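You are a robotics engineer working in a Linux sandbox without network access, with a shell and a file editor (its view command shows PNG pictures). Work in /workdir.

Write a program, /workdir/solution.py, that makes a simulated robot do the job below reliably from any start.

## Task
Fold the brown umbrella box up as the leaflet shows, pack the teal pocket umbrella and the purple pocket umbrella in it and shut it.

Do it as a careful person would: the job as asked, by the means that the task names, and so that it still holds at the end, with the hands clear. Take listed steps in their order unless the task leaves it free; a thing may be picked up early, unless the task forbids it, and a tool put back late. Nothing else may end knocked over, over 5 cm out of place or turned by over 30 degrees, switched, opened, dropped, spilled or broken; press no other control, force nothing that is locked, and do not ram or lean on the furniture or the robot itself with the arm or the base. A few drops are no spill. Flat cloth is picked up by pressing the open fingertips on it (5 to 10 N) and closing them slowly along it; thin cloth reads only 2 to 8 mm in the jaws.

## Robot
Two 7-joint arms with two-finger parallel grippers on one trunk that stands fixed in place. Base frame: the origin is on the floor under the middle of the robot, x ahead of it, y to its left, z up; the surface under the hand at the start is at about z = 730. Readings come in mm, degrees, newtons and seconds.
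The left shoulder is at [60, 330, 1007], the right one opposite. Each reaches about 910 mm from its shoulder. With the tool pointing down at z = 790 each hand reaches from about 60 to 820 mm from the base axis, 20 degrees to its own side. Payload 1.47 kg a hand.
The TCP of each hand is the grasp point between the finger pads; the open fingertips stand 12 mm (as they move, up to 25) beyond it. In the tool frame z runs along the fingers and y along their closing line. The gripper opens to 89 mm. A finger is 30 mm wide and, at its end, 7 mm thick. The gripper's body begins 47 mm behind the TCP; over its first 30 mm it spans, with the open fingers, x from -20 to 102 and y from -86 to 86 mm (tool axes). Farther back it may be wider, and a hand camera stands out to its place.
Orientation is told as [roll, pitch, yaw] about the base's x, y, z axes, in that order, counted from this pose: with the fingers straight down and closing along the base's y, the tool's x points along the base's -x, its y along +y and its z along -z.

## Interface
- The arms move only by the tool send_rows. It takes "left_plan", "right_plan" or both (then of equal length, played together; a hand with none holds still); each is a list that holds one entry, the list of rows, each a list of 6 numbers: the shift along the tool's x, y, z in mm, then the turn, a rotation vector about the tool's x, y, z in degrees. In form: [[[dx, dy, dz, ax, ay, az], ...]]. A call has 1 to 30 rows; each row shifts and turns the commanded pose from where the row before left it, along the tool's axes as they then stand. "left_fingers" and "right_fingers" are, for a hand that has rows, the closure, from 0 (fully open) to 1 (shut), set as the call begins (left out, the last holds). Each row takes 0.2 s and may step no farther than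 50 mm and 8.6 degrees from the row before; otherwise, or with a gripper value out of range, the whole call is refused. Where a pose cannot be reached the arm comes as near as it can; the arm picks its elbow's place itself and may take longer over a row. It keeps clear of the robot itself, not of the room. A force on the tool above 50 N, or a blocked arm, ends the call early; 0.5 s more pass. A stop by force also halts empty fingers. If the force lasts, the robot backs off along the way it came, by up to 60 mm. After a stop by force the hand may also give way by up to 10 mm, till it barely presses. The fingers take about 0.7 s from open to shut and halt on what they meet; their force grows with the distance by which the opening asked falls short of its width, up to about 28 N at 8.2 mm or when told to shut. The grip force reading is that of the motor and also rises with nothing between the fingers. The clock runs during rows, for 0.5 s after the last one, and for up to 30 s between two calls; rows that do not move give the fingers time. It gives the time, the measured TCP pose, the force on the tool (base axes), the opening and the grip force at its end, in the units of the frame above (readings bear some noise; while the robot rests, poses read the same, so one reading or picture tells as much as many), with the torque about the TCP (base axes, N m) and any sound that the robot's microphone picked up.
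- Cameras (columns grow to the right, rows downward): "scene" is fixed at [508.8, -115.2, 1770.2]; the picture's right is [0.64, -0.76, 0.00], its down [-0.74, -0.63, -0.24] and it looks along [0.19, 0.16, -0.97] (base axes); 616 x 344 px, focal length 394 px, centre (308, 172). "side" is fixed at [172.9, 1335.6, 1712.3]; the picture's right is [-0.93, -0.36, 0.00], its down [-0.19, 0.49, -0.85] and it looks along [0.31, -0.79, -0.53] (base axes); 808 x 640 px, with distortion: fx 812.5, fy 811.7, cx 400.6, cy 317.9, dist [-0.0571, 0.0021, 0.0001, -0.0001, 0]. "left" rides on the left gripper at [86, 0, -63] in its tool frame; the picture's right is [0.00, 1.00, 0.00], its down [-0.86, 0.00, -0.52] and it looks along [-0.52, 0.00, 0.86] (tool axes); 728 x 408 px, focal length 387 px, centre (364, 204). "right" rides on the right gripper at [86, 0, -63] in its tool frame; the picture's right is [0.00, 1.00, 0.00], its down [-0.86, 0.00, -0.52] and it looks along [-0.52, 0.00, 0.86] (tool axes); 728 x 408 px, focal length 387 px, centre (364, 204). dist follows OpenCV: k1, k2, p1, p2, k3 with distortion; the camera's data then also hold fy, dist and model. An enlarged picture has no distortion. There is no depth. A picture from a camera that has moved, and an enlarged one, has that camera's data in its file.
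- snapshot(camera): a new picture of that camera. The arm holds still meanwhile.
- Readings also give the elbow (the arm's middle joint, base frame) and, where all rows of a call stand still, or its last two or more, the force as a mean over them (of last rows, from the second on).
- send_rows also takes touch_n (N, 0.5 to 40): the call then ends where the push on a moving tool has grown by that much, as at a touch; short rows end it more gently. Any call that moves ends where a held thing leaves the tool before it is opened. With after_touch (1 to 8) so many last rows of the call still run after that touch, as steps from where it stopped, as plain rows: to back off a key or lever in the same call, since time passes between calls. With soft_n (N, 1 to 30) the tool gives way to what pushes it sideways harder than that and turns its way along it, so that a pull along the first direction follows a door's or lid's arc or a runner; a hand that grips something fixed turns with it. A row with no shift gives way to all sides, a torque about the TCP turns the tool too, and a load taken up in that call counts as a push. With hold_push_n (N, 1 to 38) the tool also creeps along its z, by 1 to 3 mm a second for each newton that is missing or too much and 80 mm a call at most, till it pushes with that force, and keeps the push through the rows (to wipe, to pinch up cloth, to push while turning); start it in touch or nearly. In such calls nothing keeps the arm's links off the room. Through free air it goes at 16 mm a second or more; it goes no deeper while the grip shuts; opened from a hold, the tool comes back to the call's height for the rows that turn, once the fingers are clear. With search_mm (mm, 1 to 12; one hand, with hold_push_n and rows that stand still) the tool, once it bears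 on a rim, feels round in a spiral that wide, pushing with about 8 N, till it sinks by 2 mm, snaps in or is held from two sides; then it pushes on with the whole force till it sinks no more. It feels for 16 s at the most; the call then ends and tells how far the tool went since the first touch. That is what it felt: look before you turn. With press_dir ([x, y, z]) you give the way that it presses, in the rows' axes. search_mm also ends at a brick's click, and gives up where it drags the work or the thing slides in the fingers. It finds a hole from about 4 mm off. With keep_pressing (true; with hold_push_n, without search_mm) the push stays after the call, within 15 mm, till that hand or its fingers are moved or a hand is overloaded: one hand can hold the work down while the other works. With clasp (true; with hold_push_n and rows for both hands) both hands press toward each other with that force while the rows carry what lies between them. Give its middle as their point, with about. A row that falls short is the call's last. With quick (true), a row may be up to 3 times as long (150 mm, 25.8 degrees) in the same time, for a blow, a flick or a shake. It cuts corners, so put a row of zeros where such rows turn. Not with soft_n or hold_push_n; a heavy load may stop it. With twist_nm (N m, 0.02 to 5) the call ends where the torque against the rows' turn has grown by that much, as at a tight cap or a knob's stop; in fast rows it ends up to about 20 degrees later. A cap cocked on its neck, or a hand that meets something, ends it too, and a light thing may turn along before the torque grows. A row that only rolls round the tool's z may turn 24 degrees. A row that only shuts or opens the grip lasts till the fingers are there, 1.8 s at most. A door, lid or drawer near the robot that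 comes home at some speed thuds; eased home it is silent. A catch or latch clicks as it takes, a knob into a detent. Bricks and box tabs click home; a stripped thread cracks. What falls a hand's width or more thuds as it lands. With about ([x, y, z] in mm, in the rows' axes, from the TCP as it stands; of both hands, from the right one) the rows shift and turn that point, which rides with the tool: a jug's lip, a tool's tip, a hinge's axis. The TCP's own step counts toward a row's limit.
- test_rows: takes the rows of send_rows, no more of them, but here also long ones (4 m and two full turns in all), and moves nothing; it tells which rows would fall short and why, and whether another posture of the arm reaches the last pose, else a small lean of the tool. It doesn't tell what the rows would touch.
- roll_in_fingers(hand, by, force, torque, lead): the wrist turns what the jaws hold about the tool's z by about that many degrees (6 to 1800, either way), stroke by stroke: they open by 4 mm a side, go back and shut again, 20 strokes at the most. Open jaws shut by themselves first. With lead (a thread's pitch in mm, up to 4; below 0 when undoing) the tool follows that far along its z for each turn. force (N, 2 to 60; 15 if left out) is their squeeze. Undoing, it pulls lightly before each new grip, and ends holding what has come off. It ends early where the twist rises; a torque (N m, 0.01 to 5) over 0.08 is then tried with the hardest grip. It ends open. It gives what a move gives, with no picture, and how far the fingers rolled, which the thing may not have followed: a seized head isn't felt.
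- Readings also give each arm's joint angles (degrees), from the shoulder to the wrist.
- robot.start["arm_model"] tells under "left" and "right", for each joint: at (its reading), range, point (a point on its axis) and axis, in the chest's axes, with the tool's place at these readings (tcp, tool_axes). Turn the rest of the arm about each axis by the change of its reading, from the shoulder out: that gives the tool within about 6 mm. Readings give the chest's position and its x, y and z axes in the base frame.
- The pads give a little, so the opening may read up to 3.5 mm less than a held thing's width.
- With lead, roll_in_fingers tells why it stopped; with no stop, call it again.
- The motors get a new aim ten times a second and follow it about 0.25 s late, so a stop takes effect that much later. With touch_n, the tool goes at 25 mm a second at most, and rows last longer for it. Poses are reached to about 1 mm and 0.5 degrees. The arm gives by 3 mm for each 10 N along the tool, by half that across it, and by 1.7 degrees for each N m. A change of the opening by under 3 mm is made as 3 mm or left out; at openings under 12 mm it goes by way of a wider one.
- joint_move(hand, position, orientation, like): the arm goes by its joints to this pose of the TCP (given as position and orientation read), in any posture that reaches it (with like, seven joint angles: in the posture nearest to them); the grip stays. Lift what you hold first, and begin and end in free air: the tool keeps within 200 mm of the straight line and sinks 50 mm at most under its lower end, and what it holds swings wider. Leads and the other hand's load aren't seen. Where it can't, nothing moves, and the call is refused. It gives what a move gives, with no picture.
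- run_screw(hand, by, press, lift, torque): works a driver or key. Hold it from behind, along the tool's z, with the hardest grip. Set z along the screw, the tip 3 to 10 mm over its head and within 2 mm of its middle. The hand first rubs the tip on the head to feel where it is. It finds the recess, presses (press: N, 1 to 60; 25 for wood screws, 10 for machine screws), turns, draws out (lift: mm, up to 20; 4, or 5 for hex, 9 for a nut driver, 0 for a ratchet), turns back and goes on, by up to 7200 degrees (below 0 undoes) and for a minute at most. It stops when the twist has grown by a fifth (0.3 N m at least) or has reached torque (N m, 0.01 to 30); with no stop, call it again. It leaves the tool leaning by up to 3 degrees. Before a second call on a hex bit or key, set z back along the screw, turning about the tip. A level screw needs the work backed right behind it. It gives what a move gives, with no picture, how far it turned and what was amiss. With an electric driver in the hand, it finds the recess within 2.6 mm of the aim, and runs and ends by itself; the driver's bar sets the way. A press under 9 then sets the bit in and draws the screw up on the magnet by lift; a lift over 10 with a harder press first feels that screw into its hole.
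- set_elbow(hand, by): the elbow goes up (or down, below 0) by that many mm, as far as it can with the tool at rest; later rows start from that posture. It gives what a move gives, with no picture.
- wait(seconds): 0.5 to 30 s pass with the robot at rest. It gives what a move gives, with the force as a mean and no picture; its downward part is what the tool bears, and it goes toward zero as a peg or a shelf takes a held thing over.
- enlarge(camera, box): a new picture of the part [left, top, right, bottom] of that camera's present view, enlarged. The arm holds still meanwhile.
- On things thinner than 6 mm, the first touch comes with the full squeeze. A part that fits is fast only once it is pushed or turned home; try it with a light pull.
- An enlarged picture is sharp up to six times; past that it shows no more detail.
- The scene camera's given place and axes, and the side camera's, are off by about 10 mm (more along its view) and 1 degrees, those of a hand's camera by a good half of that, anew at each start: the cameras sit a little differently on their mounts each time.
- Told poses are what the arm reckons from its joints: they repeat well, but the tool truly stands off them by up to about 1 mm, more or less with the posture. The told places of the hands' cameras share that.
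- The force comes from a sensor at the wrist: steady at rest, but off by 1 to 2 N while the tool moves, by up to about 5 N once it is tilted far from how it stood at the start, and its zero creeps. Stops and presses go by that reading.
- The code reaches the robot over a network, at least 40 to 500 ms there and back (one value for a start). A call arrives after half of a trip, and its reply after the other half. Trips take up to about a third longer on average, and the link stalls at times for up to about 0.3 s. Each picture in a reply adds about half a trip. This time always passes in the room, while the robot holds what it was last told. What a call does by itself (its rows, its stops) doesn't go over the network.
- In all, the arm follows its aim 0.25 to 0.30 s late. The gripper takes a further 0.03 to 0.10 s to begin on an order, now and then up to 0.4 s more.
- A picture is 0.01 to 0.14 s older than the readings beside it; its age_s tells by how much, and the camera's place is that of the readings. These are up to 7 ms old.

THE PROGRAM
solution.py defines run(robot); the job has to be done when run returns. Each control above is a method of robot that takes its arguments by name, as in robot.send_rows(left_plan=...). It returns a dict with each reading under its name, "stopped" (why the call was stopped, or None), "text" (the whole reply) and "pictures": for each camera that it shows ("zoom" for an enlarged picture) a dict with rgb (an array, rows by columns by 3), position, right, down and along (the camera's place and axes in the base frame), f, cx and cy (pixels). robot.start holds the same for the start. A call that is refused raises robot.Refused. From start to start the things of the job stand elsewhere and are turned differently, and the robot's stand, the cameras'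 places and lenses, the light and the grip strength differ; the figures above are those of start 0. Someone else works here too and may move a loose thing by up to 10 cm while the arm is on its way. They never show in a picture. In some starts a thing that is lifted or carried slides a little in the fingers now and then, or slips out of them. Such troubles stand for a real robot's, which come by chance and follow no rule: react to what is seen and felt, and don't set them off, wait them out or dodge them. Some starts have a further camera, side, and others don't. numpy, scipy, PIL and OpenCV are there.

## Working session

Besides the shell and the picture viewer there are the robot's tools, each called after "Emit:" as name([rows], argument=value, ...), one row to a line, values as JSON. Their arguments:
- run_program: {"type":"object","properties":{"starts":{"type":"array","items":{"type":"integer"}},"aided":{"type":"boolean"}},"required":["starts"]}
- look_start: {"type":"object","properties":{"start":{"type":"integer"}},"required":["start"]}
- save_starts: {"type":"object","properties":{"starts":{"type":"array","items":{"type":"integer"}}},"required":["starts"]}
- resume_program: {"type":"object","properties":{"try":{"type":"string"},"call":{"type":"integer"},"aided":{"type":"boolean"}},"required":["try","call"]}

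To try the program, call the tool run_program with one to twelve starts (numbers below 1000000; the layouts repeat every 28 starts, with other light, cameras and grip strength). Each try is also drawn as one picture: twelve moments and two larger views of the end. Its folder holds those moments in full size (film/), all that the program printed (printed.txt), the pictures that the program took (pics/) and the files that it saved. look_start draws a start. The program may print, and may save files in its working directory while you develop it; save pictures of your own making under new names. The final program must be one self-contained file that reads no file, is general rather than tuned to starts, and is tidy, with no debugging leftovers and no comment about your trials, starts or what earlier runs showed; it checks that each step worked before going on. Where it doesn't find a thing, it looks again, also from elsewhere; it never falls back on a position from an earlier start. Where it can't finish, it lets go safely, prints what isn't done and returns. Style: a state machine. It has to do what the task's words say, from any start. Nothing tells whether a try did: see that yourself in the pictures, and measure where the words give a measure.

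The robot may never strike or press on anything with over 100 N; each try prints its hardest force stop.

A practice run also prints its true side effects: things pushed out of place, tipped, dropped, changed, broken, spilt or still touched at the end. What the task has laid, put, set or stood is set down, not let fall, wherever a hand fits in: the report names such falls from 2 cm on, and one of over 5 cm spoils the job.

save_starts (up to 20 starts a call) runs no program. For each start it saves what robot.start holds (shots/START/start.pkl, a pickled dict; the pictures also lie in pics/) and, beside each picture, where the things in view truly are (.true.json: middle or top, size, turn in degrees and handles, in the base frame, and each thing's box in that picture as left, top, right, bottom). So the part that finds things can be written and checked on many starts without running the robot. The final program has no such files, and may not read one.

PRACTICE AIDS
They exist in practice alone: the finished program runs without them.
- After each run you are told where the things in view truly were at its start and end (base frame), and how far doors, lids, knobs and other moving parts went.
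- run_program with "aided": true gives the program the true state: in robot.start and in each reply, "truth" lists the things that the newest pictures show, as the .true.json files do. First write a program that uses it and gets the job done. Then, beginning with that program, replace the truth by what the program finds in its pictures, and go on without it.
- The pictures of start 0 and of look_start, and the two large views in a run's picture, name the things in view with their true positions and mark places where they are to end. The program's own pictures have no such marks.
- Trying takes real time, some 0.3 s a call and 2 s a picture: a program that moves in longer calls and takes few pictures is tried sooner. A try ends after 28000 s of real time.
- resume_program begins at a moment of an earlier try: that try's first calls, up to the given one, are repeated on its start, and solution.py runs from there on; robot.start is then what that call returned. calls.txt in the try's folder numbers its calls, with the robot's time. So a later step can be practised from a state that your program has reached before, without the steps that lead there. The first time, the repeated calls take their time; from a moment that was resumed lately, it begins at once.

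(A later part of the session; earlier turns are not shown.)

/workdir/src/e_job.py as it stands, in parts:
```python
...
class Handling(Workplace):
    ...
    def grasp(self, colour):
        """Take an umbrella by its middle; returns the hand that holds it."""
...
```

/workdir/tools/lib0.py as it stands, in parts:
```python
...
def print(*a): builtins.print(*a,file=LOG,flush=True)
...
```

Emit:
run_program(starts=[2000,2001,2002,2003,2004,2005,2006,2007], aided=true)

```text
start 2000: the program ran to its end; ended at 589 s after 266 calls; force stops 0; side effects: none; picture: runs/041_start2000/film.png
truly, at the start (base frame, mm): brown umbrella box middle [508.0, -22.0, 731.0], turned -65.0 degrees; teal pocket umbrella middle [520.0, 244.0, 744.0], turned -77.0 degrees; brown umbrella box inside top [510.0, -21.0, 733.0], turned -65.0 degrees; purple pocket umbrella middle [517.0, -294.0, 744.0], turned -90.0 degrees; brown umbrella box left back ear middle [535.0, 127.0, 731.0], turned to 0.0 degrees (shut 90.0, open 0.0); brown umbrella box left side middle [456.0, 90.0, 731.0], turned to 0.0 degrees (shut 90.0, open 0.0); brown umbrella box left lid wing middle [618.0, 154.0, 731.0], turned to 0.0 degrees (shut 90.0, open 0.0); brown umbrella box back wall middle [588.0, 16.0, 731.0], turned to -0.0 degrees (shut 90.0, open 0.0); brown umbrella box left front ear middle [374.0, 51.0, 731.0], turned to -0.0 degrees (shut 90.0, open 0.0); brown umbrella box lid middle [663.0, 51.0, 731.0], turned to -0.0 degrees (shut 90.0, open 0.0); brown umbrella box right front ear middle [479.0, -172.0, 731.0], turned to -0.0 degrees (shut 90.0, open 0.0); brown umbrella box right side middle [561.0, -133.0, 731.0], turned to 0.0 degrees (shut 90.0, open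 0.0); brown umbrella box lid flap middle [734.0, 84.0, 731.0], turned to 0.0 degrees (shut 90.0, open 0.0); brown umbrella box front wall middle [428.0, -59.0, 731.0], turned to -0.0 degrees (shut 90.0, open 0.0); brown umbrella box right back ear middle [640.0, -96.0, 731.0], turned to 0.0 degrees (shut 90.0, open 0.0); brown umbrella box wall top middle [406.0, -70.0, 731.0], turned to -0.0 degrees (shut 90.0, open 0.0)
truly, at the end (base frame, mm): brown umbrella box middle [418.0, 9.0, 731.0], turned -90.0 degrees; teal pocket umbrella middle [520.0, 249.0, 744.0], turned -90.0 degrees; brown umbrella box inside top [419.0, 9.0, 733.0], turned -90.0 degrees; purple pocket umbrella middle [517.0, -294.0, 744.0], turned -90.0 degrees; brown umbrella box left side middle [418.0, 112.0, 753.0], turned to 83.6 degrees (shut 90.0, open 0.0); brown umbrella box left back ear middle [481.0, 88.0, 755.0], turned to 89.4 degrees (shut 90.0, open 0.0); brown umbrella box right side middle [417.0, -96.0, 753.0], turned to 82.8 degrees (shut 90.0, open 0.0); brown umbrella box right back ear middle [481.0, -72.0, 756.0], turned to 88.5 degrees (shut 90.0, open 0.0); brown umbrella box left front ear middle [349.0, 86.0, 756.0], turned to 77.5 degrees (shut 90.0, open 0.0); brown umbrella box right front ear middle [347.0, -69.0, 756.0], turned to 75.0 degrees (shut 90.0, open 0.0); brown umbrella box back wall middle [506.0, 8.0, 732.0], turned to 0.0 degrees (shut 90.0, open 0.0); brown umbrella box left lid wing middle [592.0, 121.0, 732.0], turned to 0.1 degrees (shut 90.0, open 0.0); brown umbrella box right lid wing middle [591.0, -105.0, 732.0], turned to 0.1 degrees (shut 90.0, open 0.0); brown umbrella box front wall middle [329.0, 9.0, 734.0], turned to 6.2 degrees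 (shut 90.0, open 0.0); brown umbrella box wall top middle [305.0, 9.0, 738.0], turned to 16.6 degrees (shut 90.0, open 0.0); brown umbrella box lid middle [589.0, 8.0, 732.0], turned to -0.0 degrees (shut 90.0, open 0.0)
truly, parts that move: brown umbrella box left back ear turns from 90 (shut) to 0 (open) degrees: 0 at the start, -15.4 to 154.5 on the way, 89.4 at the end; brown umbrella box left side turns from 90 (shut) to 0 (open) degrees: 0 at the start, 0 to 141.7 on the way, 83.6 at the end; brown umbrella box left lid wing turns from 90 (shut) to 0 (open) degrees: 0 at the start, 0 to 0.1 on the way, 0.1 at the end; brown umbrella box back wall turns from 90 (shut) to 0 (open) degrees: -0 at the start, -0.4 to 0.3 on the way, 0 at the end; brown umbrella box left front ear turns from 90 (shut) to 0 (open) degrees: -0 at the start, -15.4 to 135.3 on the way, 77.5 at the end; brown umbrella box lid turns from 90 (shut) to 0 (open) degrees: -0 at the start, -0.3 to 0.2 on the way, -0 at the end; brown umbrella box right front ear turns from 90 (shut) to 0 (open) degrees: -0 at the start, -10.6 to 130.9 on the way, 75 at the end; brown umbrella box right side turns from 90 (shut) to 0 (open) degrees: 0 at the start, 0 to 139.5 on the way, 82.8 at the end
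ears: the box is not where it was
front: the side wall is not between the fingers
Gave up at the step "front". Not done: folding the box, packing the teal umbrella, packing the purple umbrella, shutting the box.

start 2001: the program ran to its end; ended at 685 s after 361 calls; force stops 0; side effects: none; picture: runs/041_start2001/film.png
truly, at the start (base frame, mm): brown umbrella box middle [483.0, -7.0, 731.0], turned -114.0 degrees; teal pocket umbrella middle [497.0, 266.0, 744.0], turned -100.0 degrees; brown umbrella box inside top [485.0, -8.0, 733.0], turned -114.0 degrees; purple pocket umbrella middle [489.0, -242.0, 744.0], turned -110.0 degrees; brown umbrella box right lid wing middle [597.0, -181.0, 731.0], turned to 0.0 degrees (shut 90.0, open 0.0); brown umbrella box right back ear middle [514.0, -155.0, 731.0], turned to 0.0 degrees (shut 90.0, open 0.0); brown umbrella box left front ear middle [450.0, 141.0, 731.0], turned to -0.0 degrees (shut 90.0, open 0.0); brown umbrella box left side middle [533.0, 105.0, 731.0], turned to 0.0 degrees (shut 90.0, open 0.0); brown umbrella box lid middle [640.0, -76.0, 731.0], turned to -0.0 degrees (shut 90.0, open 0.0); brown umbrella box lid flap middle [712.0, -108.0, 731.0], turned to 0.0 degrees (shut 90.0, open 0.0); brown umbrella box right side middle [434.0, -120.0, 731.0], turned to 0.0 degrees (shut 90.0, open 0.0); brown umbrella box front wall middle [402.0, 28.0, 731.0], turned to -0.0 degrees (shut 90.0, open 0.0); brown umbrella box wall top middle [380.0, 38.0, 731.0], turned to -0.0 degrees (shut 90.0, open 0.0); brown umbrella box inner wall middle [357.0, 48.0, 731.0], turned to 0.0 degrees (shut 90.0, open 0.0); brown umbrella box back wall middle [564.0, -43.0, 731.0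], turned to -0.0 degrees (shut 90.0, open 0.0); brown umbrella box left back ear middle [613.0, 70.0, 731.0], turned to 0.0 degrees (shut 90.0, open 0.0)
truly, at the end (base frame, mm): brown umbrella box middle [422.0, -100.0, 731.0], turned 1.0 degrees; teal pocket umbrella middle [419.0, -64.0, 747.0], turned -89.0 degrees; brown umbrella box inside top [422.0, -98.0, 733.0], turned 1.0 degrees; purple pocket umbrella middle [422.0, -120.0, 747.0], turned -89.0 degrees; brown umbrella box wall top middle [423.0, -163.0, 775.0], turned to 87.7 degrees (shut 90.0, open 0.0); brown umbrella box front wall middle [423.0, -167.0, 753.0], turned to 89.3 degrees (shut 90.0, open 0.0); brown umbrella box lid flap middle [423.0, -155.0, 756.0], turned to 85.8 degrees (shut 90.0, open 0.0); brown umbrella box inner wall middle [423.0, -159.0, 754.0], turned to 91.3 degrees (shut 90.0, open 0.0); brown umbrella box lid middle [422.0, -93.0, 774.0], turned to 93.6 degrees (shut 90.0, open 0.0); brown umbrella box left front ear middle [348.0, -164.0, 753.0], turned to 89.5 degrees (shut 90.0, open 0.0); brown umbrella box right front ear middle [498.0, -162.0, 753.0], turned to 89.5 degrees (shut 90.0, open 0.0); brown umbrella box left lid wing middle [324.0, -97.0, 758.0], turned to 87.4 degrees (shut 90.0, open 0.0); brown umbrella box right lid wing middle [520.0, -93.0, 758.0], turned to 87.4 degrees (shut 90.0, open 0.0); brown umbrella box left side middle [320.0, -101.0, 753.0], turned to 89.2 degrees (shut 90.0, open 0.0); brown umbrella box right side middle [524.0, -98.0, 753.0], turned to 89.5 degrees (shut 90.0, open 0.0); brown umbrella box back wall middle [421.0, -32.0, 753.0], turned to 87.1 degrees (shut 90.0, open 0.0)
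truly, parts that move: brown umbrella box right lid wing turns from 90 (shut) to 0 (open) degrees: 0 at the start, 0 to 142.2 on the way, 87.4 at the end; brown umbrella box right back ear turns from 90 (shut) to 0 (open) degrees: 0 at the start, -16.9 to 154.9 on the way, 85.3 at the end; brown umbrella box left front ear turns from 90 (shut) to 0 (open) degrees: -0 at the start, -19.9 to 134.4 on the way, 89.5 at the end; brown umbrella box left side turns from 90 (shut) to 0 (open) degrees: 0 at the start, 0 to 143.1 on the way, 89.2 at the end; brown umbrella box lid turns from 90 (shut) to 0 (open) degrees: -0 at the start, -0.1 to 93.6 on the way, 93.6 at the end; brown umbrella box lid flap turns from 90 (shut) to 0 (open) degrees: 0 at the start, 0 to 111 on the way, 85.8 at the end; brown umbrella box right side turns from 90 (shut) to 0 (open) degrees: 0 at the start, 0 to 142 on the way, 89.5 at the end; brown umbrella box front wall turns from 90 (shut) to 0 (open) degrees: -0 at the start, -0 to 90.7 on the way, 89.3 at the end
pack: the fingers did not get down beside the purple umbrella
pack: an umbrella slipped from the fingers

start 2002: the program ran to its end; ended at 788 s after 419 calls; force stops 0; side effects: purple umbrella was dropped, not set down; purple pocket umbrella was let fall 6 cm into its place; picture: runs/041_start2002/film.png
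truly, at the start (base frame, mm): brown umbrella box middle [481.0, 25.0, 731.0], turned -77.0 degrees; teal pocket umbrella middle [488.0, 273.0, 744.0], turned -85.0 degrees; brown umbrella box inside top [483.0, 25.0, 733.0], turned -77.0 degrees; purple pocket umbrella middle [517.0, -242.0, 744.0], turned -83.0 degrees; brown umbrella box left side middle [454.0, 145.0, 731.0], turned to 0.0 degrees (shut 90.0, open 0.0); brown umbrella box left back ear middle [539.0, 164.0, 731.0], turned to 0.0 degrees (shut 90.0, open 0.0); brown umbrella box left front ear middle [366.0, 125.0, 731.0], turned to -0.0 degrees (shut 90.0, open 0.0); brown umbrella box left lid wing middle [626.0, 174.0, 731.0], turned to 0.0 degrees (shut 90.0, open 0.0); brown umbrella box right front ear middle [421.0, -115.0, 731.0], turned to -0.0 degrees (shut 90.0, open 0.0); brown umbrella box right side middle [509.0, -95.0, 731.0], turned to 0.0 degrees (shut 90.0, open 0.0); brown umbrella box back wall middle [567.0, 45.0, 731.0], turned to -0.0 degrees (shut 90.0, open 0.0); brown umbrella box front wall middle [395.0, 5.0, 731.0], turned to -0.0 degrees (shut 90.0, open 0.0); brown umbrella box wall top middle [371.0, 0.0, 731.0], turned to -0.0 degrees (shut 90.0, open 0.0); brown umbrella box lid middle [648.0, 63.0, 731.0], turned to -0.0 degrees (shut 90.0, open 0.0); brown umbrella box inner wall middle [347.0, -6.0, 731.0], turned to 0.0 degrees (shut 90.0, open 0.0); brown umbrella box right back ear middle [594.0, -75.0, 731.0], turned to 0.0 degrees (shut 90.0, open 0.0)
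truly, at the end (base frame, mm): brown umbrella box middle [423.0, -99.0, 731.0], turned 2.0 degrees; teal pocket umbrella middle [416.0, -60.0, 747.0], turned -88.0 degrees; brown umbrella box inside top [423.0, -98.0, 733.0], turned 2.0 degrees; purple pocket umbrella middle [491.0, -210.0, 744.0], turned -86.0 degrees; brown umbrella box lid flap middle [417.0, 71.0, 871.0], turned to 64.6 degrees (shut 90.0, open 0.0); brown umbrella box wall top middle [425.0, -163.0, 775.0], turned to 84.4 degrees (shut 90.0, open 0.0); brown umbrella box lid middle [418.0, 38.0, 809.0], turned to 5.1 degrees (shut 90.0, open 0.0); brown umbrella box front wall middle [425.0, -166.0, 753.0], turned to 89.3 degrees (shut 90.0, open 0.0); brown umbrella box inner wall middle [425.0, -159.0, 754.0], turned to 94.6 degrees (shut 90.0, open 0.0); brown umbrella box right lid wing middle [517.0, 31.0, 821.0], turned to 83.3 degrees (shut 90.0, open 0.0); brown umbrella box left lid wing middle [319.0, 24.0, 821.0], turned to 84.1 degrees (shut 90.0, open 0.0); brown umbrella box left front ear middle [350.0, -165.0, 754.0], turned to 89.5 degrees (shut 90.0, open 0.0); brown umbrella box right front ear middle [499.0, -160.0, 753.0], turned to 89.5 degrees (shut 90.0, open 0.0); brown umbrella box left side middle [321.0, -103.0, 753.0], turned to 88.8 degrees (shut 90.0, open 0.0); brown umbrella box right side middle [524.0, -96.0, 753.0], turned to 89.5 degrees (shut 90.0, open 0.0); brown umbrella box back wall middle [420.0, -17.0, 747.0], turned to 44.5 degrees (shut 90.0, open 0.0)
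truly, parts that move: brown umbrella box left side turns from 90 (shut) to 0 (open) degrees: 0 at the start, 0 to 140 on the way, 88.8 at the end; brown umbrella box left back ear turns from 90 (shut) to 0 (open) degrees: 0 at the start, -11.7 to 154.2 on the way, 86.6 at the end; brown umbrella box left front ear turns from 90 (shut) to 0 (open) degrees: -0 at the start, -11.7 to 134 on the way, 89.5 at the end; brown umbrella box left lid wing turns from 90 (shut) to 0 (open) degrees: 0 at the start, 0 to 142.6 on the way, 84.1 at the end; brown umbrella box right front ear turns from 90 (shut) to 0 (open) degrees: -0 at the start, -16.8 to 135.5 on the way, 89.5 at the end; brown umbrella box right side turns from 90 (shut) to 0 (open) degrees: 0 at the start, 0 to 142 on the way, 89.5 at the end; brown umbrella box back wall turns from 90 (shut) to 0 (open) degrees: -0 at the start, -0.2 to 90.6 on the way, 44.5 at the end; brown umbrella box front wall turns from 90 (shut) to 0 (open) degrees: -0 at the start, -0 to 90.7 on the way, 89.3 at the end
front: a finger met something on its way down
back_wall: the box is not where it was
pack: an umbrella slipped from the fingers
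pack: the fingers did not get down beside the purple umbrella
pack: the fingers did not get down beside the purple umbrella
pack: the fingers did not get down beside the purple umbrella
pack: the fingers did not get down beside the purple umbrella
pack: the fingers did not get down beside the purple umbrella
Gave up at the step "pack". Not done: packing the purple umbrella, shutting the box.

start 2003: the program ran to its end; ended at 658 s after 369 calls; force stops 0; side effects: none; picture: runs/041_start2003/film.png
truly, at the start (base frame, mm): brown umbrella box middle [477.0, 41.0, 731.0], turned -75.0 degrees; teal pocket umbrella middle [504.0, 275.0, 744.0], turned -82.0 degrees; brown umbrella box inside top [479.0, 42.0, 733.0], turned -75.0 degrees; purple pocket umbrella middle [514.0, -236.0, 744.0], turned -83.0 degrees; brown umbrella box left lid wing middle [617.0, 195.0, 731.0], turned to 0.0 degrees (shut 90.0, open 0.0); brown umbrella box left back ear middle [531.0, 182.0, 731.0], turned to 0.0 degrees (shut 90.0, open 0.0); brown umbrella box right front ear middle [421.0, -101.0, 731.0], turned to -0.0 degrees (shut 90.0, open 0.0); brown umbrella box right side middle [508.0, -78.0, 731.0], turned to 0.0 degrees (shut 90.0, open 0.0); brown umbrella box left side middle [446.0, 160.0, 731.0], turned to 0.0 degrees (shut 90.0, open 0.0); brown umbrella box lid middle [643.0, 85.0, 731.0], turned to -0.0 degrees (shut 90.0, open 0.0); brown umbrella box back wall middle [563.0, 64.0, 731.0], turned to -0.0 degrees (shut 90.0, open 0.0); brown umbrella box front wall middle [392.0, 19.0, 731.0], turned to -0.0 degrees (shut 90.0, open 0.0); brown umbrella box wall top middle [368.0, 13.0, 731.0], turned to -0.0 degrees (shut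 90.0, open 0.0); brown umbrella box right back ear middle [593.0, -56.0, 731.0], turned to 0.0 degrees (shut 90.0, open 0.0); brown umbrella box inner wall middle [344.0, 6.0, 731.0], turned to 0.0 degrees (shut 90.0, open 0.0); brown umbrella box lid flap middle [719.0, 104.0, 731.0], turned to 0.0 degrees (shut 90.0, open 0.0)
truly, at the end (base frame, mm): brown umbrella box middle [421.0, -94.0, 731.0], turned 0.0 degrees; teal pocket umbrella middle [420.0, -57.0, 747.0], turned -90.0 degrees; brown umbrella box inside top [421.0, -93.0, 733.0], turned 0.0 degrees; purple pocket umbrella middle [418.0, -116.0, 747.0], turned 90.0 degrees; brown umbrella box wall top middle [421.0, -158.0, 775.0], turned to 84.4 degrees (shut 90.0, open 0.0); brown umbrella box lid flap middle [421.0, -150.0, 756.0], turned to 86.0 degrees (shut 90.0, open 0.0); brown umbrella box front wall middle [421.0, -161.0, 753.0], turned to 89.3 degrees (shut 90.0, open 0.0); brown umbrella box inner wall middle [421.0, -154.0, 754.0], turned to 94.6 degrees (shut 90.0, open 0.0); brown umbrella box lid middle [421.0, -87.0, 774.0], turned to 93.5 degrees (shut 90.0, open 0.0); brown umbrella box left front ear middle [347.0, -158.0, 753.0], turned to 89.5 degrees (shut 90.0, open 0.0); brown umbrella box right front ear middle [496.0, -157.0, 753.0], turned to 89.5 degrees (shut 90.0, open 0.0); brown umbrella box left lid wing middle [323.0, -91.0, 758.0], turned to 87.3 degrees (shut 90.0, open 0.0); brown umbrella box right lid wing middle [519.0, -89.0, 758.0], turned to 87.4 degrees (shut 90.0, open 0.0); brown umbrella box left side middle [319.0, -95.0, 753.0], turned to 89.2 degrees (shut 90.0, open 0.0); brown umbrella box right side middle [523.0, -94.0, 753.0], turned to 89.2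 degrees (shut 90.0, open 0.0); brown umbrella box back wall middle [420.0, -27.0, 753.0], turned to 87.1 degrees (shut 90.0, open 0.0)
truly, parts that move: brown umbrella box left lid wing turns from 90 (shut) to 0 (open) degrees: 0 at the start, 0 to 142.6 on the way, 87.3 at the end; brown umbrella box left back ear turns from 90 (shut) to 0 (open) degrees: 0 at the start, -13.2 to 153.7 on the way, 90.1 at the end; brown umbrella box right front ear turns from 90 (shut) to 0 (open) degrees: -0 at the start, -14.7 to 133.7 on the way, 89.5 at the end; brown umbrella box right side turns from 90 (shut) to 0 (open) degrees: 0 at the start, 0 to 141.4 on the way, 89.2 at the end; brown umbrella box left side turns from 90 (shut) to 0 (open) degrees: 0 at the start, 0 to 140.7 on the way, 89.2 at the end; brown umbrella box lid turns from 90 (shut) to 0 (open) degrees: -0 at the start, -0.1 to 93.5 on the way, 93.5 at the end; brown umbrella box back wall turns from 90 (shut) to 0 (open) degrees: -0 at the start, -0.2 to 90.6 on the way, 87.1 at the end; brown umbrella box front wall turns from 90 (shut) to 0 (open) degrees: -0 at the start, -0 to 90.6 on the way, 89.3 at the end
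ears: a finger did not come down where it should
pack: an umbrella slipped from the fingers
shut: a finger met something on its way down

start 2004: the program ran to its end; ended at 823 s after 387 calls; force stops 0; side effects: none; picture: runs/041_start2004/film.png
truly, at the start (base frame, mm): brown umbrella box middle [590.0, 1.0, 731.0], turned -82.0 degrees; teal pocket umbrella middle [595.0, 270.0, 744.0], turned -98.0 degrees; brown umbrella box inside top [592.0, 1.0, 733.0], turned -82.0 degrees; purple pocket umbrella middle [587.0, -264.0, 744.0], turned -108.0 degrees; brown umbrella box right side middle [608.0, -121.0, 731.0], turned to 0.0 degrees (shut 90.0, open 0.0); brown umbrella box right front ear middle [519.0, -134.0, 731.0], turned to -0.0 degrees (shut 90.0, open 0.0); brown umbrella box right back ear middle [695.0, -108.0, 731.0], turned to 0.0 degrees (shut 90.0, open 0.0); brown umbrella box right lid wing middle [779.0, -85.0, 731.0], turned to 0.0 degrees (shut 90.0, open 0.0); brown umbrella box front wall middle [503.0, -12.0, 731.0], turned to -0.0 degrees (shut 90.0, open 0.0); brown umbrella box wall top middle [478.0, -16.0, 731.0], turned to -0.0 degrees (shut 90.0, open 0.0); brown umbrella box back wall middle [677.0, 14.0, 731.0], turned to -0.0 degrees (shut 90.0, open 0.0); brown umbrella box inner wall middle [454.0, -19.0, 731.0], turned to 0.0 degrees (shut 90.0, open 0.0); brown umbrella box lid middle [759.0, 26.0, 731.0], turned to -0.0 degrees (shut 90.0, open 0.0)
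truly, at the end (base frame, mm): brown umbrella box middle [519.0, -109.0, 731.0], turned 0.0 degrees; teal pocket umbrella middle [518.0, -73.0, 747.0], turned -90.0 degrees; brown umbrella box inside top [519.0, -107.0, 733.0], turned 0.0 degrees; purple pocket umbrella middle [519.0, -128.0, 747.0], turned -90.0 degrees; brown umbrella box wall top middle [519.0, -172.0, 775.0], turned to 85.6 degrees (shut 90.0, open 0.0); brown umbrella box front wall middle [519.0, -176.0, 753.0], turned to 89.3 degrees (shut 90.0, open 0.0); brown umbrella box inner wall middle [519.0, -168.0, 754.0], turned to 93.4 degrees (shut 90.0, open 0.0); brown umbrella box lid flap middle [519.0, -164.0, 754.0], turned to 85.4 degrees (shut 90.0, open 0.0); brown umbrella box lid middle [519.0, -102.0, 773.0], turned to 94.1 degrees (shut 90.0, open 0.0); brown umbrella box right front ear middle [593.0, -172.0, 753.0], turned to 89.5 degrees (shut 90.0, open 0.0); brown umbrella box left front ear middle [444.0, -172.0, 753.0], turned to 89.5 degrees (shut 90.0, open 0.0); brown umbrella box right lid wing middle [616.0, -104.0, 757.0], turned to 87.4 degrees (shut 90.0, open 0.0); brown umbrella box left lid wing middle [421.0, -104.0, 757.0], turned to 87.4 degrees (shut 90.0, open 0.0); brown umbrella box right side middle [621.0, -109.0, 753.0], turned to 89.4 degrees (shut 90.0, open 0.0); brown umbrella box left side middle [417.0, -109.0, 753.0], turned to 89.4 degrees (shut 90.0, open 0.0); brown umbrella box back wall middle [519.0, -41.0, 753.0], turned to 87.1 degrees (shut 90.0, open 0.0)
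truly, parts that move: brown umbrella box right side turns from 90 (shut) to 0 (open) degrees: 0 at the start, 0 to 141.5 on the way, 89.4 at the end; brown umbrella box right front ear turns from 90 (shut) to 0 (open) degrees: -0 at the start, -15 to 133.8 on the way, 89.5 at the end; brown umbrella box right back ear turns from 90 (shut) to 0 (open) degrees: 0 at the start, -14.9 to 154.4 on the way, 85.1 at the end; brown umbrella box right lid wing turns from 90 (shut) to 0 (open) degrees: 0 at the start, 0 to 141.9 on the way, 87.4 at the end; brown umbrella box front wall turns from 90 (shut) to 0 (open) degrees: -0 at the start, -0 to 90.6 on the way, 89.3 at the end; brown umbrella box wall top turns from 90 (shut) to 0 (open) degrees: -0 at the start, -0 to 97.8 on the way, 85.6 at the end; brown umbrella box back wall turns from 90 (shut) to 0 (open) degrees: -0 at the start, -0.2 to 90.6 on the way, 87.1 at the end; brown umbrella box inner wall turns from 90 (shut) to 0 (open) degrees: 0 at the start, 0 to 110.8 on the way, 93.4 at the end
ears: the box is not where it was
front: a finger met something on its way down
lock: a finger met something on its way down
pack: the purple umbrella is not between the fingers

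start 2005: the program ran to its end; ended at 759 s after 423 calls; force stops 0; side effects: purple pocket umbrella was let fall 3 cm into its place; picture: runs/041_start2005/film.png
truly, at the start (base frame, mm): brown umbrella box middle [522.0, 124.0, 731.0], turned -71.0 degrees; teal pocket umbrella middle [593.0, 397.0, 744.0], turned -128.0 degrees; brown umbrella box inside top [524.0, 124.0, 733.0], turned -71.0 degrees; purple pocket umbrella middle [557.0, -176.0, 744.0], turned -114.0 degrees; brown umbrella box right front ear middle [476.0, -22.0, 731.0], turned to -0.0 degrees (shut 90.0, open 0.0); brown umbrella box right side middle [561.0, 7.0, 731.0], turned to 0.0 degrees (shut 90.0, open 0.0); brown umbrella box left front ear middle [397.0, 211.0, 731.0], turned to -0.0 degrees (shut 90.0, open 0.0); brown umbrella box right back ear middle [644.0, 35.0, 731.0], turned to 0.0 degrees (shut 90.0, open 0.0); brown umbrella box front wall middle [438.0, 95.0, 731.0], turned to -0.0 degrees (shut 90.0, open 0.0); brown umbrella box wall top middle [415.0, 88.0, 731.0], turned to -0.0 degrees (shut 90.0, open 0.0); brown umbrella box left side middle [483.0, 240.0, 731.0], turned to 0.0 degrees (shut 90.0, open 0.0); brown umbrella box inner wall middle [392.0, 80.0, 731.0], turned to 0.0 degrees (shut 90.0, open 0.0); brown umbrella box left back ear middle [566.0, 268.0, 731.0], turned to 0.0 degrees (shut 90.0, open 0.0); brown umbrella box back wall middle [606.0, 152.0, 731.0], turned to -0.0 degrees (shut 90.0, open 0.0); brown umbrella box right lid wing middle [723.0, 72.0, 731.0], turned to 0.0 degrees (shut 90.0, open 0.0); brown umbrella box left lid wing middle [651.0, 286.0, 731.0], turned to 0.0 degrees (shut 90.0, open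 0.0)
truly, at the end (base frame, mm): brown umbrella box middle [471.0, -10.0, 731.0], turned 1.0 degrees; teal pocket umbrella middle [470.0, 31.0, 747.0], turned -89.0 degrees; brown umbrella box inside top [471.0, -8.0, 733.0], turned 1.0 degrees; purple pocket umbrella middle [499.0, -49.0, 775.0], turned -113.0 degrees; brown umbrella box lid flap middle [469.0, 158.0, 872.0], turned to 65.4 degrees (shut 90.0, open 0.0); brown umbrella box wall top middle [471.0, -73.0, 775.0], turned to 87.1 degrees (shut 90.0, open 0.0); brown umbrella box lid middle [469.0, 127.0, 809.0], turned to 5.7 degrees (shut 90.0, open 0.0); brown umbrella box front wall middle [471.0, -76.0, 753.0], turned to 89.3 degrees (shut 90.0, open 0.0); brown umbrella box inner wall middle [471.0, -69.0, 754.0], turned to 91.9 degrees (shut 90.0, open 0.0); brown umbrella box left lid wing middle [371.0, 115.0, 821.0], turned to 84.9 degrees (shut 90.0, open 0.0); brown umbrella box right lid wing middle [568.0, 117.0, 821.0], turned to 83.6 degrees (shut 90.0, open 0.0); brown umbrella box left front ear middle [397.0, -74.0, 753.0], turned to 89.5 degrees (shut 90.0, open 0.0); brown umbrella box right front ear middle [546.0, -72.0, 753.0], turned to 89.5 degrees (shut 90.0, open 0.0); brown umbrella box left side middle [369.0, -11.0, 753.0], turned to 88.9 degrees (shut 90.0, open 0.0); brown umbrella box right side middle [572.0, -8.0, 753.0], turned to 89.4 degrees (shut 90.0, open 0.0); brown umbrella box back wall middle [470.0, 72.0, 747.0], turned to 44.7 degrees (shut 90.0, open 0.0)
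truly, parts that move: brown umbrella box right front ear turns from 90 (shut) to 0 (open) degrees: -0 at the start, -14.8 to 135 on the way, 89.5 at the end; brown umbrella box right side turns from 90 (shut) to 0 (open) degrees: 0 at the start, 0 to 141.4 on the way, 89.4 at the end; brown umbrella box left front ear turns from 90 (shut) to 0 (open) degrees: -0 at the start, -14.2 to 135.3 on the way, 89.5 at the end; brown umbrella box right back ear turns from 90 (shut) to 0 (open) degrees: 0 at the start, -14.8 to 155.1 on the way, 85.6 at the end; brown umbrella box front wall turns from 90 (shut) to 0 (open) degrees: -0 at the start, -0 to 90.7 on the way, 89.3 at the end; brown umbrella box wall top turns from 90 (shut) to 0 (open) degrees: -0 at the start, -0 to 97.3 on the way, 87.1 at the end; brown umbrella box left side turns from 90 (shut) to 0 (open) degrees: 0 at the start, 0 to 141.1 on the way, 88.9 at the end; brown umbrella box inner wall turns from 90 (shut) to 0 (open) degrees: 0 at the start, 0 to 109 on the way, 91.9 at the end
ears: the box is not where it was
lock: the side wall is not between the fingers
pack: the purple umbrella is not between the fingers
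pack: an umbrella slipped from the fingers
pack: the fingers did not get down beside the purple umbrella
pack: the fingers did not get down beside the purple umbrella
pack: the fingers did not get down beside the purple umbrella
pack: the fingers did not get down beside the purple umbrella
Gave up at the step "pack". Not done: packing the purple umbrella, shutting the box.

start 2006: the program ran to its end; ended at 747 s after 424 calls; force stops 1, the hardest at 50 N; side effects: none; picture: runs/041_start2006/film.png
truly, at the start (base frame, mm): brown umbrella box middle [517.0, -100.0, 731.0], turned -115.0 degrees; teal pocket umbrella middle [535.0, 203.0, 744.0], turned -83.0 degrees; brown umbrella box inside top [519.0, -101.0, 733.0], turned -115.0 degrees; purple pocket umbrella middle [488.0, -351.0, 744.0], turned -96.0 degrees; brown umbrella box right back ear middle [545.0, -249.0, 731.0], turned to 0.0 degrees (shut 90.0, open 0.0); brown umbrella box right lid wing middle [627.0, -276.0, 731.0], turned to 0.0 degrees (shut 90.0, open 0.0); brown umbrella box right side middle [465.0, -212.0, 731.0], turned to 0.0 degrees (shut 90.0, open 0.0); brown umbrella box inner wall middle [392.0, -42.0, 731.0], turned to 0.0 degrees (shut 90.0, open 0.0); brown umbrella box left front ear middle [487.0, 49.0, 731.0], turned to -0.0 degrees (shut 90.0, open 0.0); brown umbrella box right front ear middle [383.0, -174.0, 731.0], turned to -0.0 degrees (shut 90.0, open 0.0); brown umbrella box wall top middle [414.0, -53.0, 731.0], turned to -0.0 degrees (shut 90.0, open 0.0); brown umbrella box lid middle [672.0, -173.0, 731.0], turned to -0.0 degrees (shut 90.0, open 0.0); brown umbrella box back wall middle [597.0, -138.0, 731.0], turned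 to -0.0 degrees (shut 90.0, open 0.0); brown umbrella box front wall middle [437.0, -63.0, 731.0], turned to -0.0 degrees (shut 90.0, open 0.0); brown umbrella box lid flap middle [744.0, -206.0, 731.0], turned to 0.0 degrees (shut 90.0, open 0.0); brown umbrella box left side middle [569.0, 11.0, 731.0], turned to 0.0 degrees (shut 90.0, open 0.0)
truly, at the end (base frame, mm): brown umbrella box middle [418.0, 62.0, 731.0], turned -180.0 degrees; teal pocket umbrella middle [418.0, 83.0, 747.0], turned -90.0 degrees; brown umbrella box inside top [418.0, 60.0, 733.0], turned -180.0 degrees; brown umbrella box wall top middle [418.0, 125.0, 775.0], turned to 85.3 degrees (shut 90.0, open 0.0); brown umbrella box lid flap middle [418.0, 117.0, 757.0], turned to 86.4 degrees (shut 90.0, open 0.0); brown umbrella box front wall middle [418.0, 129.0, 753.0], turned to 89.3 degrees (shut 90.0, open 0.0); brown umbrella box inner wall middle [418.0, 122.0, 754.0], turned to 93.7 degrees (shut 90.0, open 0.0); brown umbrella box lid middle [418.0, 55.0, 774.0], turned to 93.0 degrees (shut 90.0, open 0.0); brown umbrella box right front ear middle [343.0, 125.0, 753.0], turned to 89.5 degrees (shut 90.0, open 0.0); brown umbrella box left front ear middle [492.0, 126.0, 753.0], turned to 89.5 degrees (shut 90.0, open 0.0); brown umbrella box right lid wing middle [320.0, 57.0, 758.0], turned to 87.4 degrees (shut 90.0, open 0.0); brown umbrella box left lid wing middle [516.0, 58.0, 758.0], turned to 87.3 degrees (shut 90.0, open 0.0); brown umbrella box right side middle [316.0, 61.0, 753.0], turned to 89.4 degrees (shut 90.0, open 0.0); brown umbrella box left side middle [520.0, 62.0, 753.0], turned to 89.1 degrees (shut 90.0, open 0.0); brown umbrella box back wall middle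 [418.0, -6.0, 753.0], turned to 87.0 degrees (shut 90.0, open 0.0); brown umbrella box right back ear middle [341.0, -2.0, 753.0], turned to 89.3 degrees (shut 90.0, open 0.0)
truly, parts that move: brown umbrella box right back ear turns from 90 (shut) to 0 (open) degrees: 0 at the start, -11.1 to 153.6 on the way, 89.3 at the end; brown umbrella box right lid wing turns from 90 (shut) to 0 (open) degrees: 0 at the start, 0 to 141.1 on the way, 87.4 at the end; brown umbrella box right side turns from 90 (shut) to 0 (open) degrees: 0 at the start, 0 to 139.7 on the way, 89.4 at the end; brown umbrella box inner wall turns from 90 (shut) to 0 (open) degrees: 0 at the start, 0 to 107.2 on the way, 93.7 at the end; brown umbrella box left front ear turns from 90 (shut) to 0 (open) degrees: -0 at the start, -14.1 to 132.2 on the way, 89.5 at the end; brown umbrella box right front ear turns from 90 (shut) to 0 (open) degrees: -0 at the start, -11.1 to 134.7 on the way, 89.5 at the end; brown umbrella box wall top turns from 90 (shut) to 0 (open) degrees: -0 at the start, -0 to 97.4 on the way, 85.3 at the end; brown umbrella box lid turns from 90 (shut) to 0 (open) degrees: -0 at the start, -0.1 to 93 on the way, 93 at the end
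side: the box is not where it was
ears: the box is not where it was
lock: stopped in row 1 (right hand): the force on the tool passed its limit at 50 N (the readings are from after the stop); the commanded pose is now the measured one
back_wall: the box is not where it was
pack: the teal umbrella is not between the fingers

start 2007: the program ran to its end; ended at 685 s after 368 calls; force stops 0; side effects: none; picture: runs/041_start2007/film.png
truly, at the start (base frame, mm): brown umbrella box middle [575.0, 42.0, 731.0], turned -106.0 degrees; teal pocket umbrella middle [554.0, 316.0, 744.0], turned -78.0 degrees; brown umbrella box inside top [576.0, 41.0, 733.0], turned -106.0 degrees; purple pocket umbrella middle [556.0, -207.0, 744.0], turned -90.0 degrees; brown umbrella box left front ear middle [522.0, 185.0, 731.0], turned to -0.0 degrees (shut 90.0, open 0.0); brown umbrella box left side middle [609.0, 160.0, 731.0], turned to 0.0 degrees (shut 90.0, open 0.0); brown umbrella box inner wall middle [443.0, 80.0, 731.0], turned to 0.0 degrees (shut 90.0, open 0.0); brown umbrella box wall top middle [466.0, 73.0, 731.0], turned to -0.0 degrees (shut 90.0, open 0.0); brown umbrella box front wall middle [490.0, 66.0, 731.0], turned to -0.0 degrees (shut 90.0, open 0.0); brown umbrella box right front ear middle [454.0, -51.0, 731.0], turned to -0.0 degrees (shut 90.0, open 0.0); brown umbrella box right side middle [541.0, -77.0, 731.0], turned to 0.0 degrees (shut 90.0, open 0.0); brown umbrella box left back ear middle [693.0, 136.0, 731.0], turned to 0.0 degrees (shut 90.0, open 0.0); brown umbrella box right back ear middle [625.0, -101.0, 731.0], turned to 0.0 degrees (shut 90.0, open 0.0); brown umbrella box back wall middle [660.0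, 17.0, 731.0], turned to -0.0 degrees (shut 90.0, open 0.0); brown umbrella box right lid wing middle [711.0, -115.0, 731.0], turned to 0.0 degrees (shut 90.0, open 0.0); brown umbrella box left lid wing middle [773.0, 102.0, 731.0], turned to 0.0 degrees (shut 90.0, open 0.0)
truly, at the end (base frame, mm): brown umbrella box middle [473.0, -73.0, 731.0], turned 0.0 degrees; teal pocket umbrella middle [470.0, -37.0, 747.0], turned 90.0 degrees; brown umbrella box inside top [473.0, -72.0, 733.0], turned 0.0 degrees; purple pocket umbrella middle [472.0, -95.0, 747.0], turned -89.0 degrees; brown umbrella box wall top middle [473.0, -137.0, 775.0], turned to 86.9 degrees (shut 90.0, open 0.0); brown umbrella box front wall middle [473.0, -140.0, 753.0], turned to 89.3 degrees (shut 90.0, open 0.0); brown umbrella box inner wall middle [473.0, -133.0, 754.0], turned to 92.1 degrees (shut 90.0, open 0.0); brown umbrella box lid flap middle [473.0, -129.0, 753.0], turned to 85.0 degrees (shut 90.0, open 0.0); brown umbrella box lid middle [473.0, -66.0, 772.0], turned to 94.6 degrees (shut 90.0, open 0.0); brown umbrella box left front ear middle [399.0, -137.0, 753.0], turned to 89.5 degrees (shut 90.0, open 0.0); brown umbrella box right front ear middle [548.0, -136.0, 753.0], turned to 89.5 degrees (shut 90.0, open 0.0); brown umbrella box left lid wing middle [375.0, -69.0, 756.0], turned to 87.4 degrees (shut 90.0, open 0.0); brown umbrella box right lid wing middle [571.0, -68.0, 756.0], turned to 87.4 degrees (shut 90.0, open 0.0); brown umbrella box left side middle [371.0, -74.0, 753.0], turned to 89.5 degrees (shut 90.0, open 0.0); brown umbrella box right side middle [575.0, -73.0, 753.0], turned to 89.5 degrees (shut 90.0, open 0.0); brown umbrella box back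 wall middle [473.0, -6.0, 753.0], turned to 87.3 degrees (shut 90.0, open 0.0)
truly, parts that move: brown umbrella box left front ear turns from 90 (shut) to 0 (open) degrees: -0 at the start, -24.5 to 134.4 on the way, 89.5 at the end; brown umbrella box left side turns from 90 (shut) to 0 (open) degrees: 0 at the start, 0 to 144.8 on the way, 89.5 at the end; brown umbrella box inner wall turns from 90 (shut) to 0 (open) degrees: 0 at the start, 0 to 110.1 on the way, 92.1 at the end; brown umbrella box wall top turns from 90 (shut) to 0 (open) degrees: -0 at the start, -0 to 97.7 on the way, 86.9 at the end; brown umbrella box front wall turns from 90 (shut) to 0 (open) degrees: -0 at the start, -0 to 90.6 on the way, 89.3 at the end; brown umbrella box right front ear turns from 90 (shut) to 0 (open) degrees: -0 at the start, -18.6 to 135.4 on the way, 89.5 at the end; brown umbrella box right side turns from 90 (shut) to 0 (open) degrees: 0 at the start, 0 to 142.6 on the way, 89.5 at the end; brown umbrella box left back ear turns from 90 (shut) to 0 (open) degrees: 0 at the start, -24.4 to 156.4 on the way, 90.1 at the end
pack: the fingers did not get down beside the teal umbrella
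pack: an umbrella slipped from the fingers
shut: a finger met something on its way down
```

```bash
cd /workdir && cat > tools/slides.py <<'E'
"""slides.py RUNPREFIX.. : height of the umbrella over the fingertips in carries"""
import sys,re,glob
for a in sys.argv[1:]:
  for d in sorted(glob.glob('/workdir/runs/'+a+'*')):
    o=[]; c=None
    for l in open(d+'/log.txt'):
        if l.startswith('grasp('): c=l[6:-2]; o.append('|')
        if l.startswith('====') : c=None
        m=re.search(r'[LR] \S+?,\S+?,(\S+) F\S+ g4[3-7].* %s=\S+?,\S+?,(\d+)/\S+/(\d+)'%c,l) if c else None
        if m:
            x='%d'%round(int(m[2])-730-float(m[1]))+('/%s'%m[3] if m[3]!='0' else '')
            if o[-1]!=x: o.append(x)
    print(d.split('_start')[1],' '.join(o),end='   ;  ')
  print()
E
python3 tools/slides.py 033 034 038 039
```

```text
0 | 2 3 | 4 3   ;  11 | 4 | 4   ;  17 | 3 4 3 | 4   ;  21 | 5 | 3 4   ;  3 | 3 | 4 5 4 | 5 4 5 4 5   ;  5 | 5 4 5 | 4 3 4   ;  6 | 5 4 5 4 5 | 5 4 5   ;  9 | 4 | 4   ;  
100 | 4 5 4 5 4 | 4   ;  101 | 4 | 4   ;  102 | 4 5 4 | 4 3   ;  103 | 5 6 5 | 4   ;  104 | 4 5 4 5 4 | 4 5 4 5 4   ;  105 | 4 | 4 3 4   ;  106 | 4 3 | 4 3 4   ;  107 | 4 5 | 4 3   ;  108 | 4 | 4   ;  109 | 5 4 | 4   ;  110 | 5 | 4   ;  111 | 4 3 4 3 4 | 4 3 4   ;  
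123 | 4 | 4 3   ;  127 | 4 | 3 4 3   ;  134 | 0 1 0 | 4 | 4   ;  151 | 1 2 1 -2 | 4 3 4 3   ;  154 | 4 | 3 4 3   ;  162 | 4 3 | 4   ;  179 | 5 | 3 4 3   ;  22 | 5 4 5 | 5 4   ;  
1000 | 4 5 | 5 4 5 4   ;  1001 | 3 4 3 | 5 4 5 4   ;  1002 | 4 3 4 | 4   ;  1003 | 5 | 4 3 4   ;  1004 | 4 | 4   ;  1005 | 5 4 | 4   ;  1006 | 5 | 4 5 4 5   ;  1007 | 5 4 5 4 5 | 4   ;  1008 | 4 | 5 4 5 4   ;  1009 | 4 5 4 | 4 3   ;  1010 | 4 3 | 4   ;  1011 | 5 | 5 4 | 4 3 4 | | | | |   ;  
```

```bash
cd /workdir && n=$(grep -n "==== front\|INJECT front" runs/041_start2000/log.txt | head -1 | cut -d: -f1); sed -n "$((n-1)),$((n+62))p" runs/041_start2000/log.txt | grep -v " pic \|^find_box\|^let_go" | cut -c1-200
```

```text
   fit 414.4,-2.5,730.2,0.4 err -0.6,-0.5/-0.6 sure sd 0.3,0.2,0.1 ag 1.00,0.95 ls=87(+4) lfe=78(-0) lbe=90(+0) rs=87(+4) rfe=74(-1) rbe=88(-0)
INJECT front [-78.7 -36.3   0.   -4.6]
==== front call 125 t250 cpu8 left
hold_side(right)
   #126 t254 R 24.9,-103.8,59.8 F-0.3,-0.1,0.2 g34 
   #127 t257 R 24.3,-103.6,10.7 F-0.0,0.1,0.2 g34 
   #128 t258 R 24.6,-101.6,10.4 F-0.1,-0.0,-0.1 g14 
   #129 t260 R 24.3,-101.8,-1.4 F-0.1,-0.1,0.4 g14 STOP touch 
   #130 t261 R 24.4,-101.8,-0.7 F-0.1,0.1,0.0 g0 
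TROUBLE in hold_side the side wall is not between the fingers
get_clear()
   #131 t263 R 24.6,-101.9,95.1 F-0.1,-0.1,-0.1 g0 
   #132 t264 L 92.2,177.6,206.9 F0.3,-0.3,0.1 g89 
==== look_round call 132 t264 cpu8 left
find_umbrella(teal)
   #133 t268 L 204.8,299.1,187.8 F0.4,-0.3,0.2 g89 R 29.9,-135.4,165.4 F0.0,0.0,0.0 g0 
   -> [520.7 243.7 730.2  13. ] err 0.6,-0.5/-0.0
find_umbrella(purple)
   #135 t272 L 30.3,135.5,177.9 F0.2,-0.3,0.3 g89 R 241.1,-237.5,186.7 F-0.2,0.1,0.1 g89 
   -> [ 517.  -292.7  730.2  359.9] err 0.0,1.3/-0.1
==== inspect call 136 t272 cpu9 J 24,-12,13,137,3,54,120 | 22,8,-19,114,3,59,2
   #137 t275 L 30.6,135.4,177.8 F0.3,-0.5,0.3 g89 R 30.3,-135.4,176.7 F0.1,0.1,0.0 g89 
   fit 342.6,-65.8,730.2,3.8 err -76.5,-58.8/2.8 UNSURE sd 3.9,3.1,0.9 ag 0.04,0.05 ls=89(+5) lfe=78(-0) lbe=90(+0) rs=87(+4) rfe=74(-1) rbe=88(-0)
   fit 414.1,-2.7,730.2,0.4 err -0.9,-0.7/-0.6 sure sd 0.6,0.2,0.1 ag 1.00,0.99 ls=88(+4) lfe=78(-0) lbe=90(+0) rs=86(+3) rfe=75(-0) rbe=88(-1)
   #140 t278 L 30.4,135.8,287.4 F0.4,-0.6,0.0 g89 R 30.6,-135.8,286.8 F0.1,-0.1,-0.4 g89 
   fit 415.0,-2.4,730.2,0.4 err 0.0,-0.4/-0.6 sure sd 0.4,0.2,0.1 ag 1.00,1.00 ls=86(+2) lfe=76(-2) lbe=92(+2) rs=85(+2) rfe=75(-0) rbe=89(-0)
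   #143 t281 L 30.2,135.2,177.3 F0.5,-0.5,0.3 g89 R 30.3,-135.3,177.2 F0.0,0.1,0.1 g89 
   fit 414.8,-2.4,730.2,0.4 err -0.2,-0.4/-0.6 sure sd 0.3,0.2,0.1 ag 1.00,0.94 ls=87(+3) lfe=77(-1) lbe=90(+0) rs=86(+3) rfe=74(-1) rbe=89(+0)
==== front call 145 t281 cpu10 left
hold_side(right)
   #146 t286 R 25.8,-103.8,60.0 F0.0,0.3,-0.1 g34 
   #147 t288 R 24.8,-103.5,9.5 F-0.1,-0.1,0.0 g34 
   #148 t290 R 24.8,-101.5,9.4 F-0.1,-0.1,0.2 g14 box=415,-1,731/1/0
   #149 t292 R 24.9,-101.1,1.4 F-0.2,-0.1,0.9 g14 STOP touch 
   #150 t293 R 24.8,-101.2,1.6 F-0.1,0.1,0.2 g3 rs=90 box=415,-1,732/1/0
   #151 t295 R 25.7,-100.5,1.3 F-5.7,-3.8,17.6 g3 box=416,0,731/1/0
check_box(left)
   fit 416.2,-0.8,730.2,0.6 err 0.2,-0.8/-0.4 sure sd 0.3,0.2,0.1 ag 1.00 ls=88(+4) lfe=77(-1) lbe=90(+0) rs=93(+3) rfe=72(-3) rbe=90(+2)
roll_front(left)
   #153 t298 L -178.5,25.3,35.1 F0.5,-0.3,0.0 g0 
   #154 t301 L -175.3,24.7,-16.2 F0.7,-0.5,0.1 g0 
   #155 t308 L -77.4,25.4,73.1 F0.5,-0.4,-0.1 g0 fw=5 iw=-1 wt=11 box=421,1,731/0/0
   #156 t314 L -29.9,24.9,29.7 F0.8,-0.5,0.0 g0 
   #157 t318 L -44.6,24.8,9.8 F0.9,-0.6,-0.1 g0 
   #158 t324 R 25.4,-101.7,1.1 F-1.2,-1.4,19.1 g3 
   #159 t327 L -25.2,25.2,79.4 F0.8,-0.5,0.0 g0 box=420,1,731/0/0
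   #160 t328 R 25.0,-102.8,-2.3 F1.6,-1.3,13.3 g34 rs=83 box=421,5,731/0/0
   #161 t330 R 21.0,-103.6,87.6 F-0.0,-0.1,0.0 g33 box=420,5,731/0/0
==== inspect call 161 t330 cpu10 J 24,5,16,138,12,32,120 | 31,6,-0,133,0,42,30
   #162 t333 L 30.6,135.8,176.0 F0.5,-0.5,0.1 g89 R 30.8,-134.5,177.1 F0.0,0.0,0.0 g89 
```

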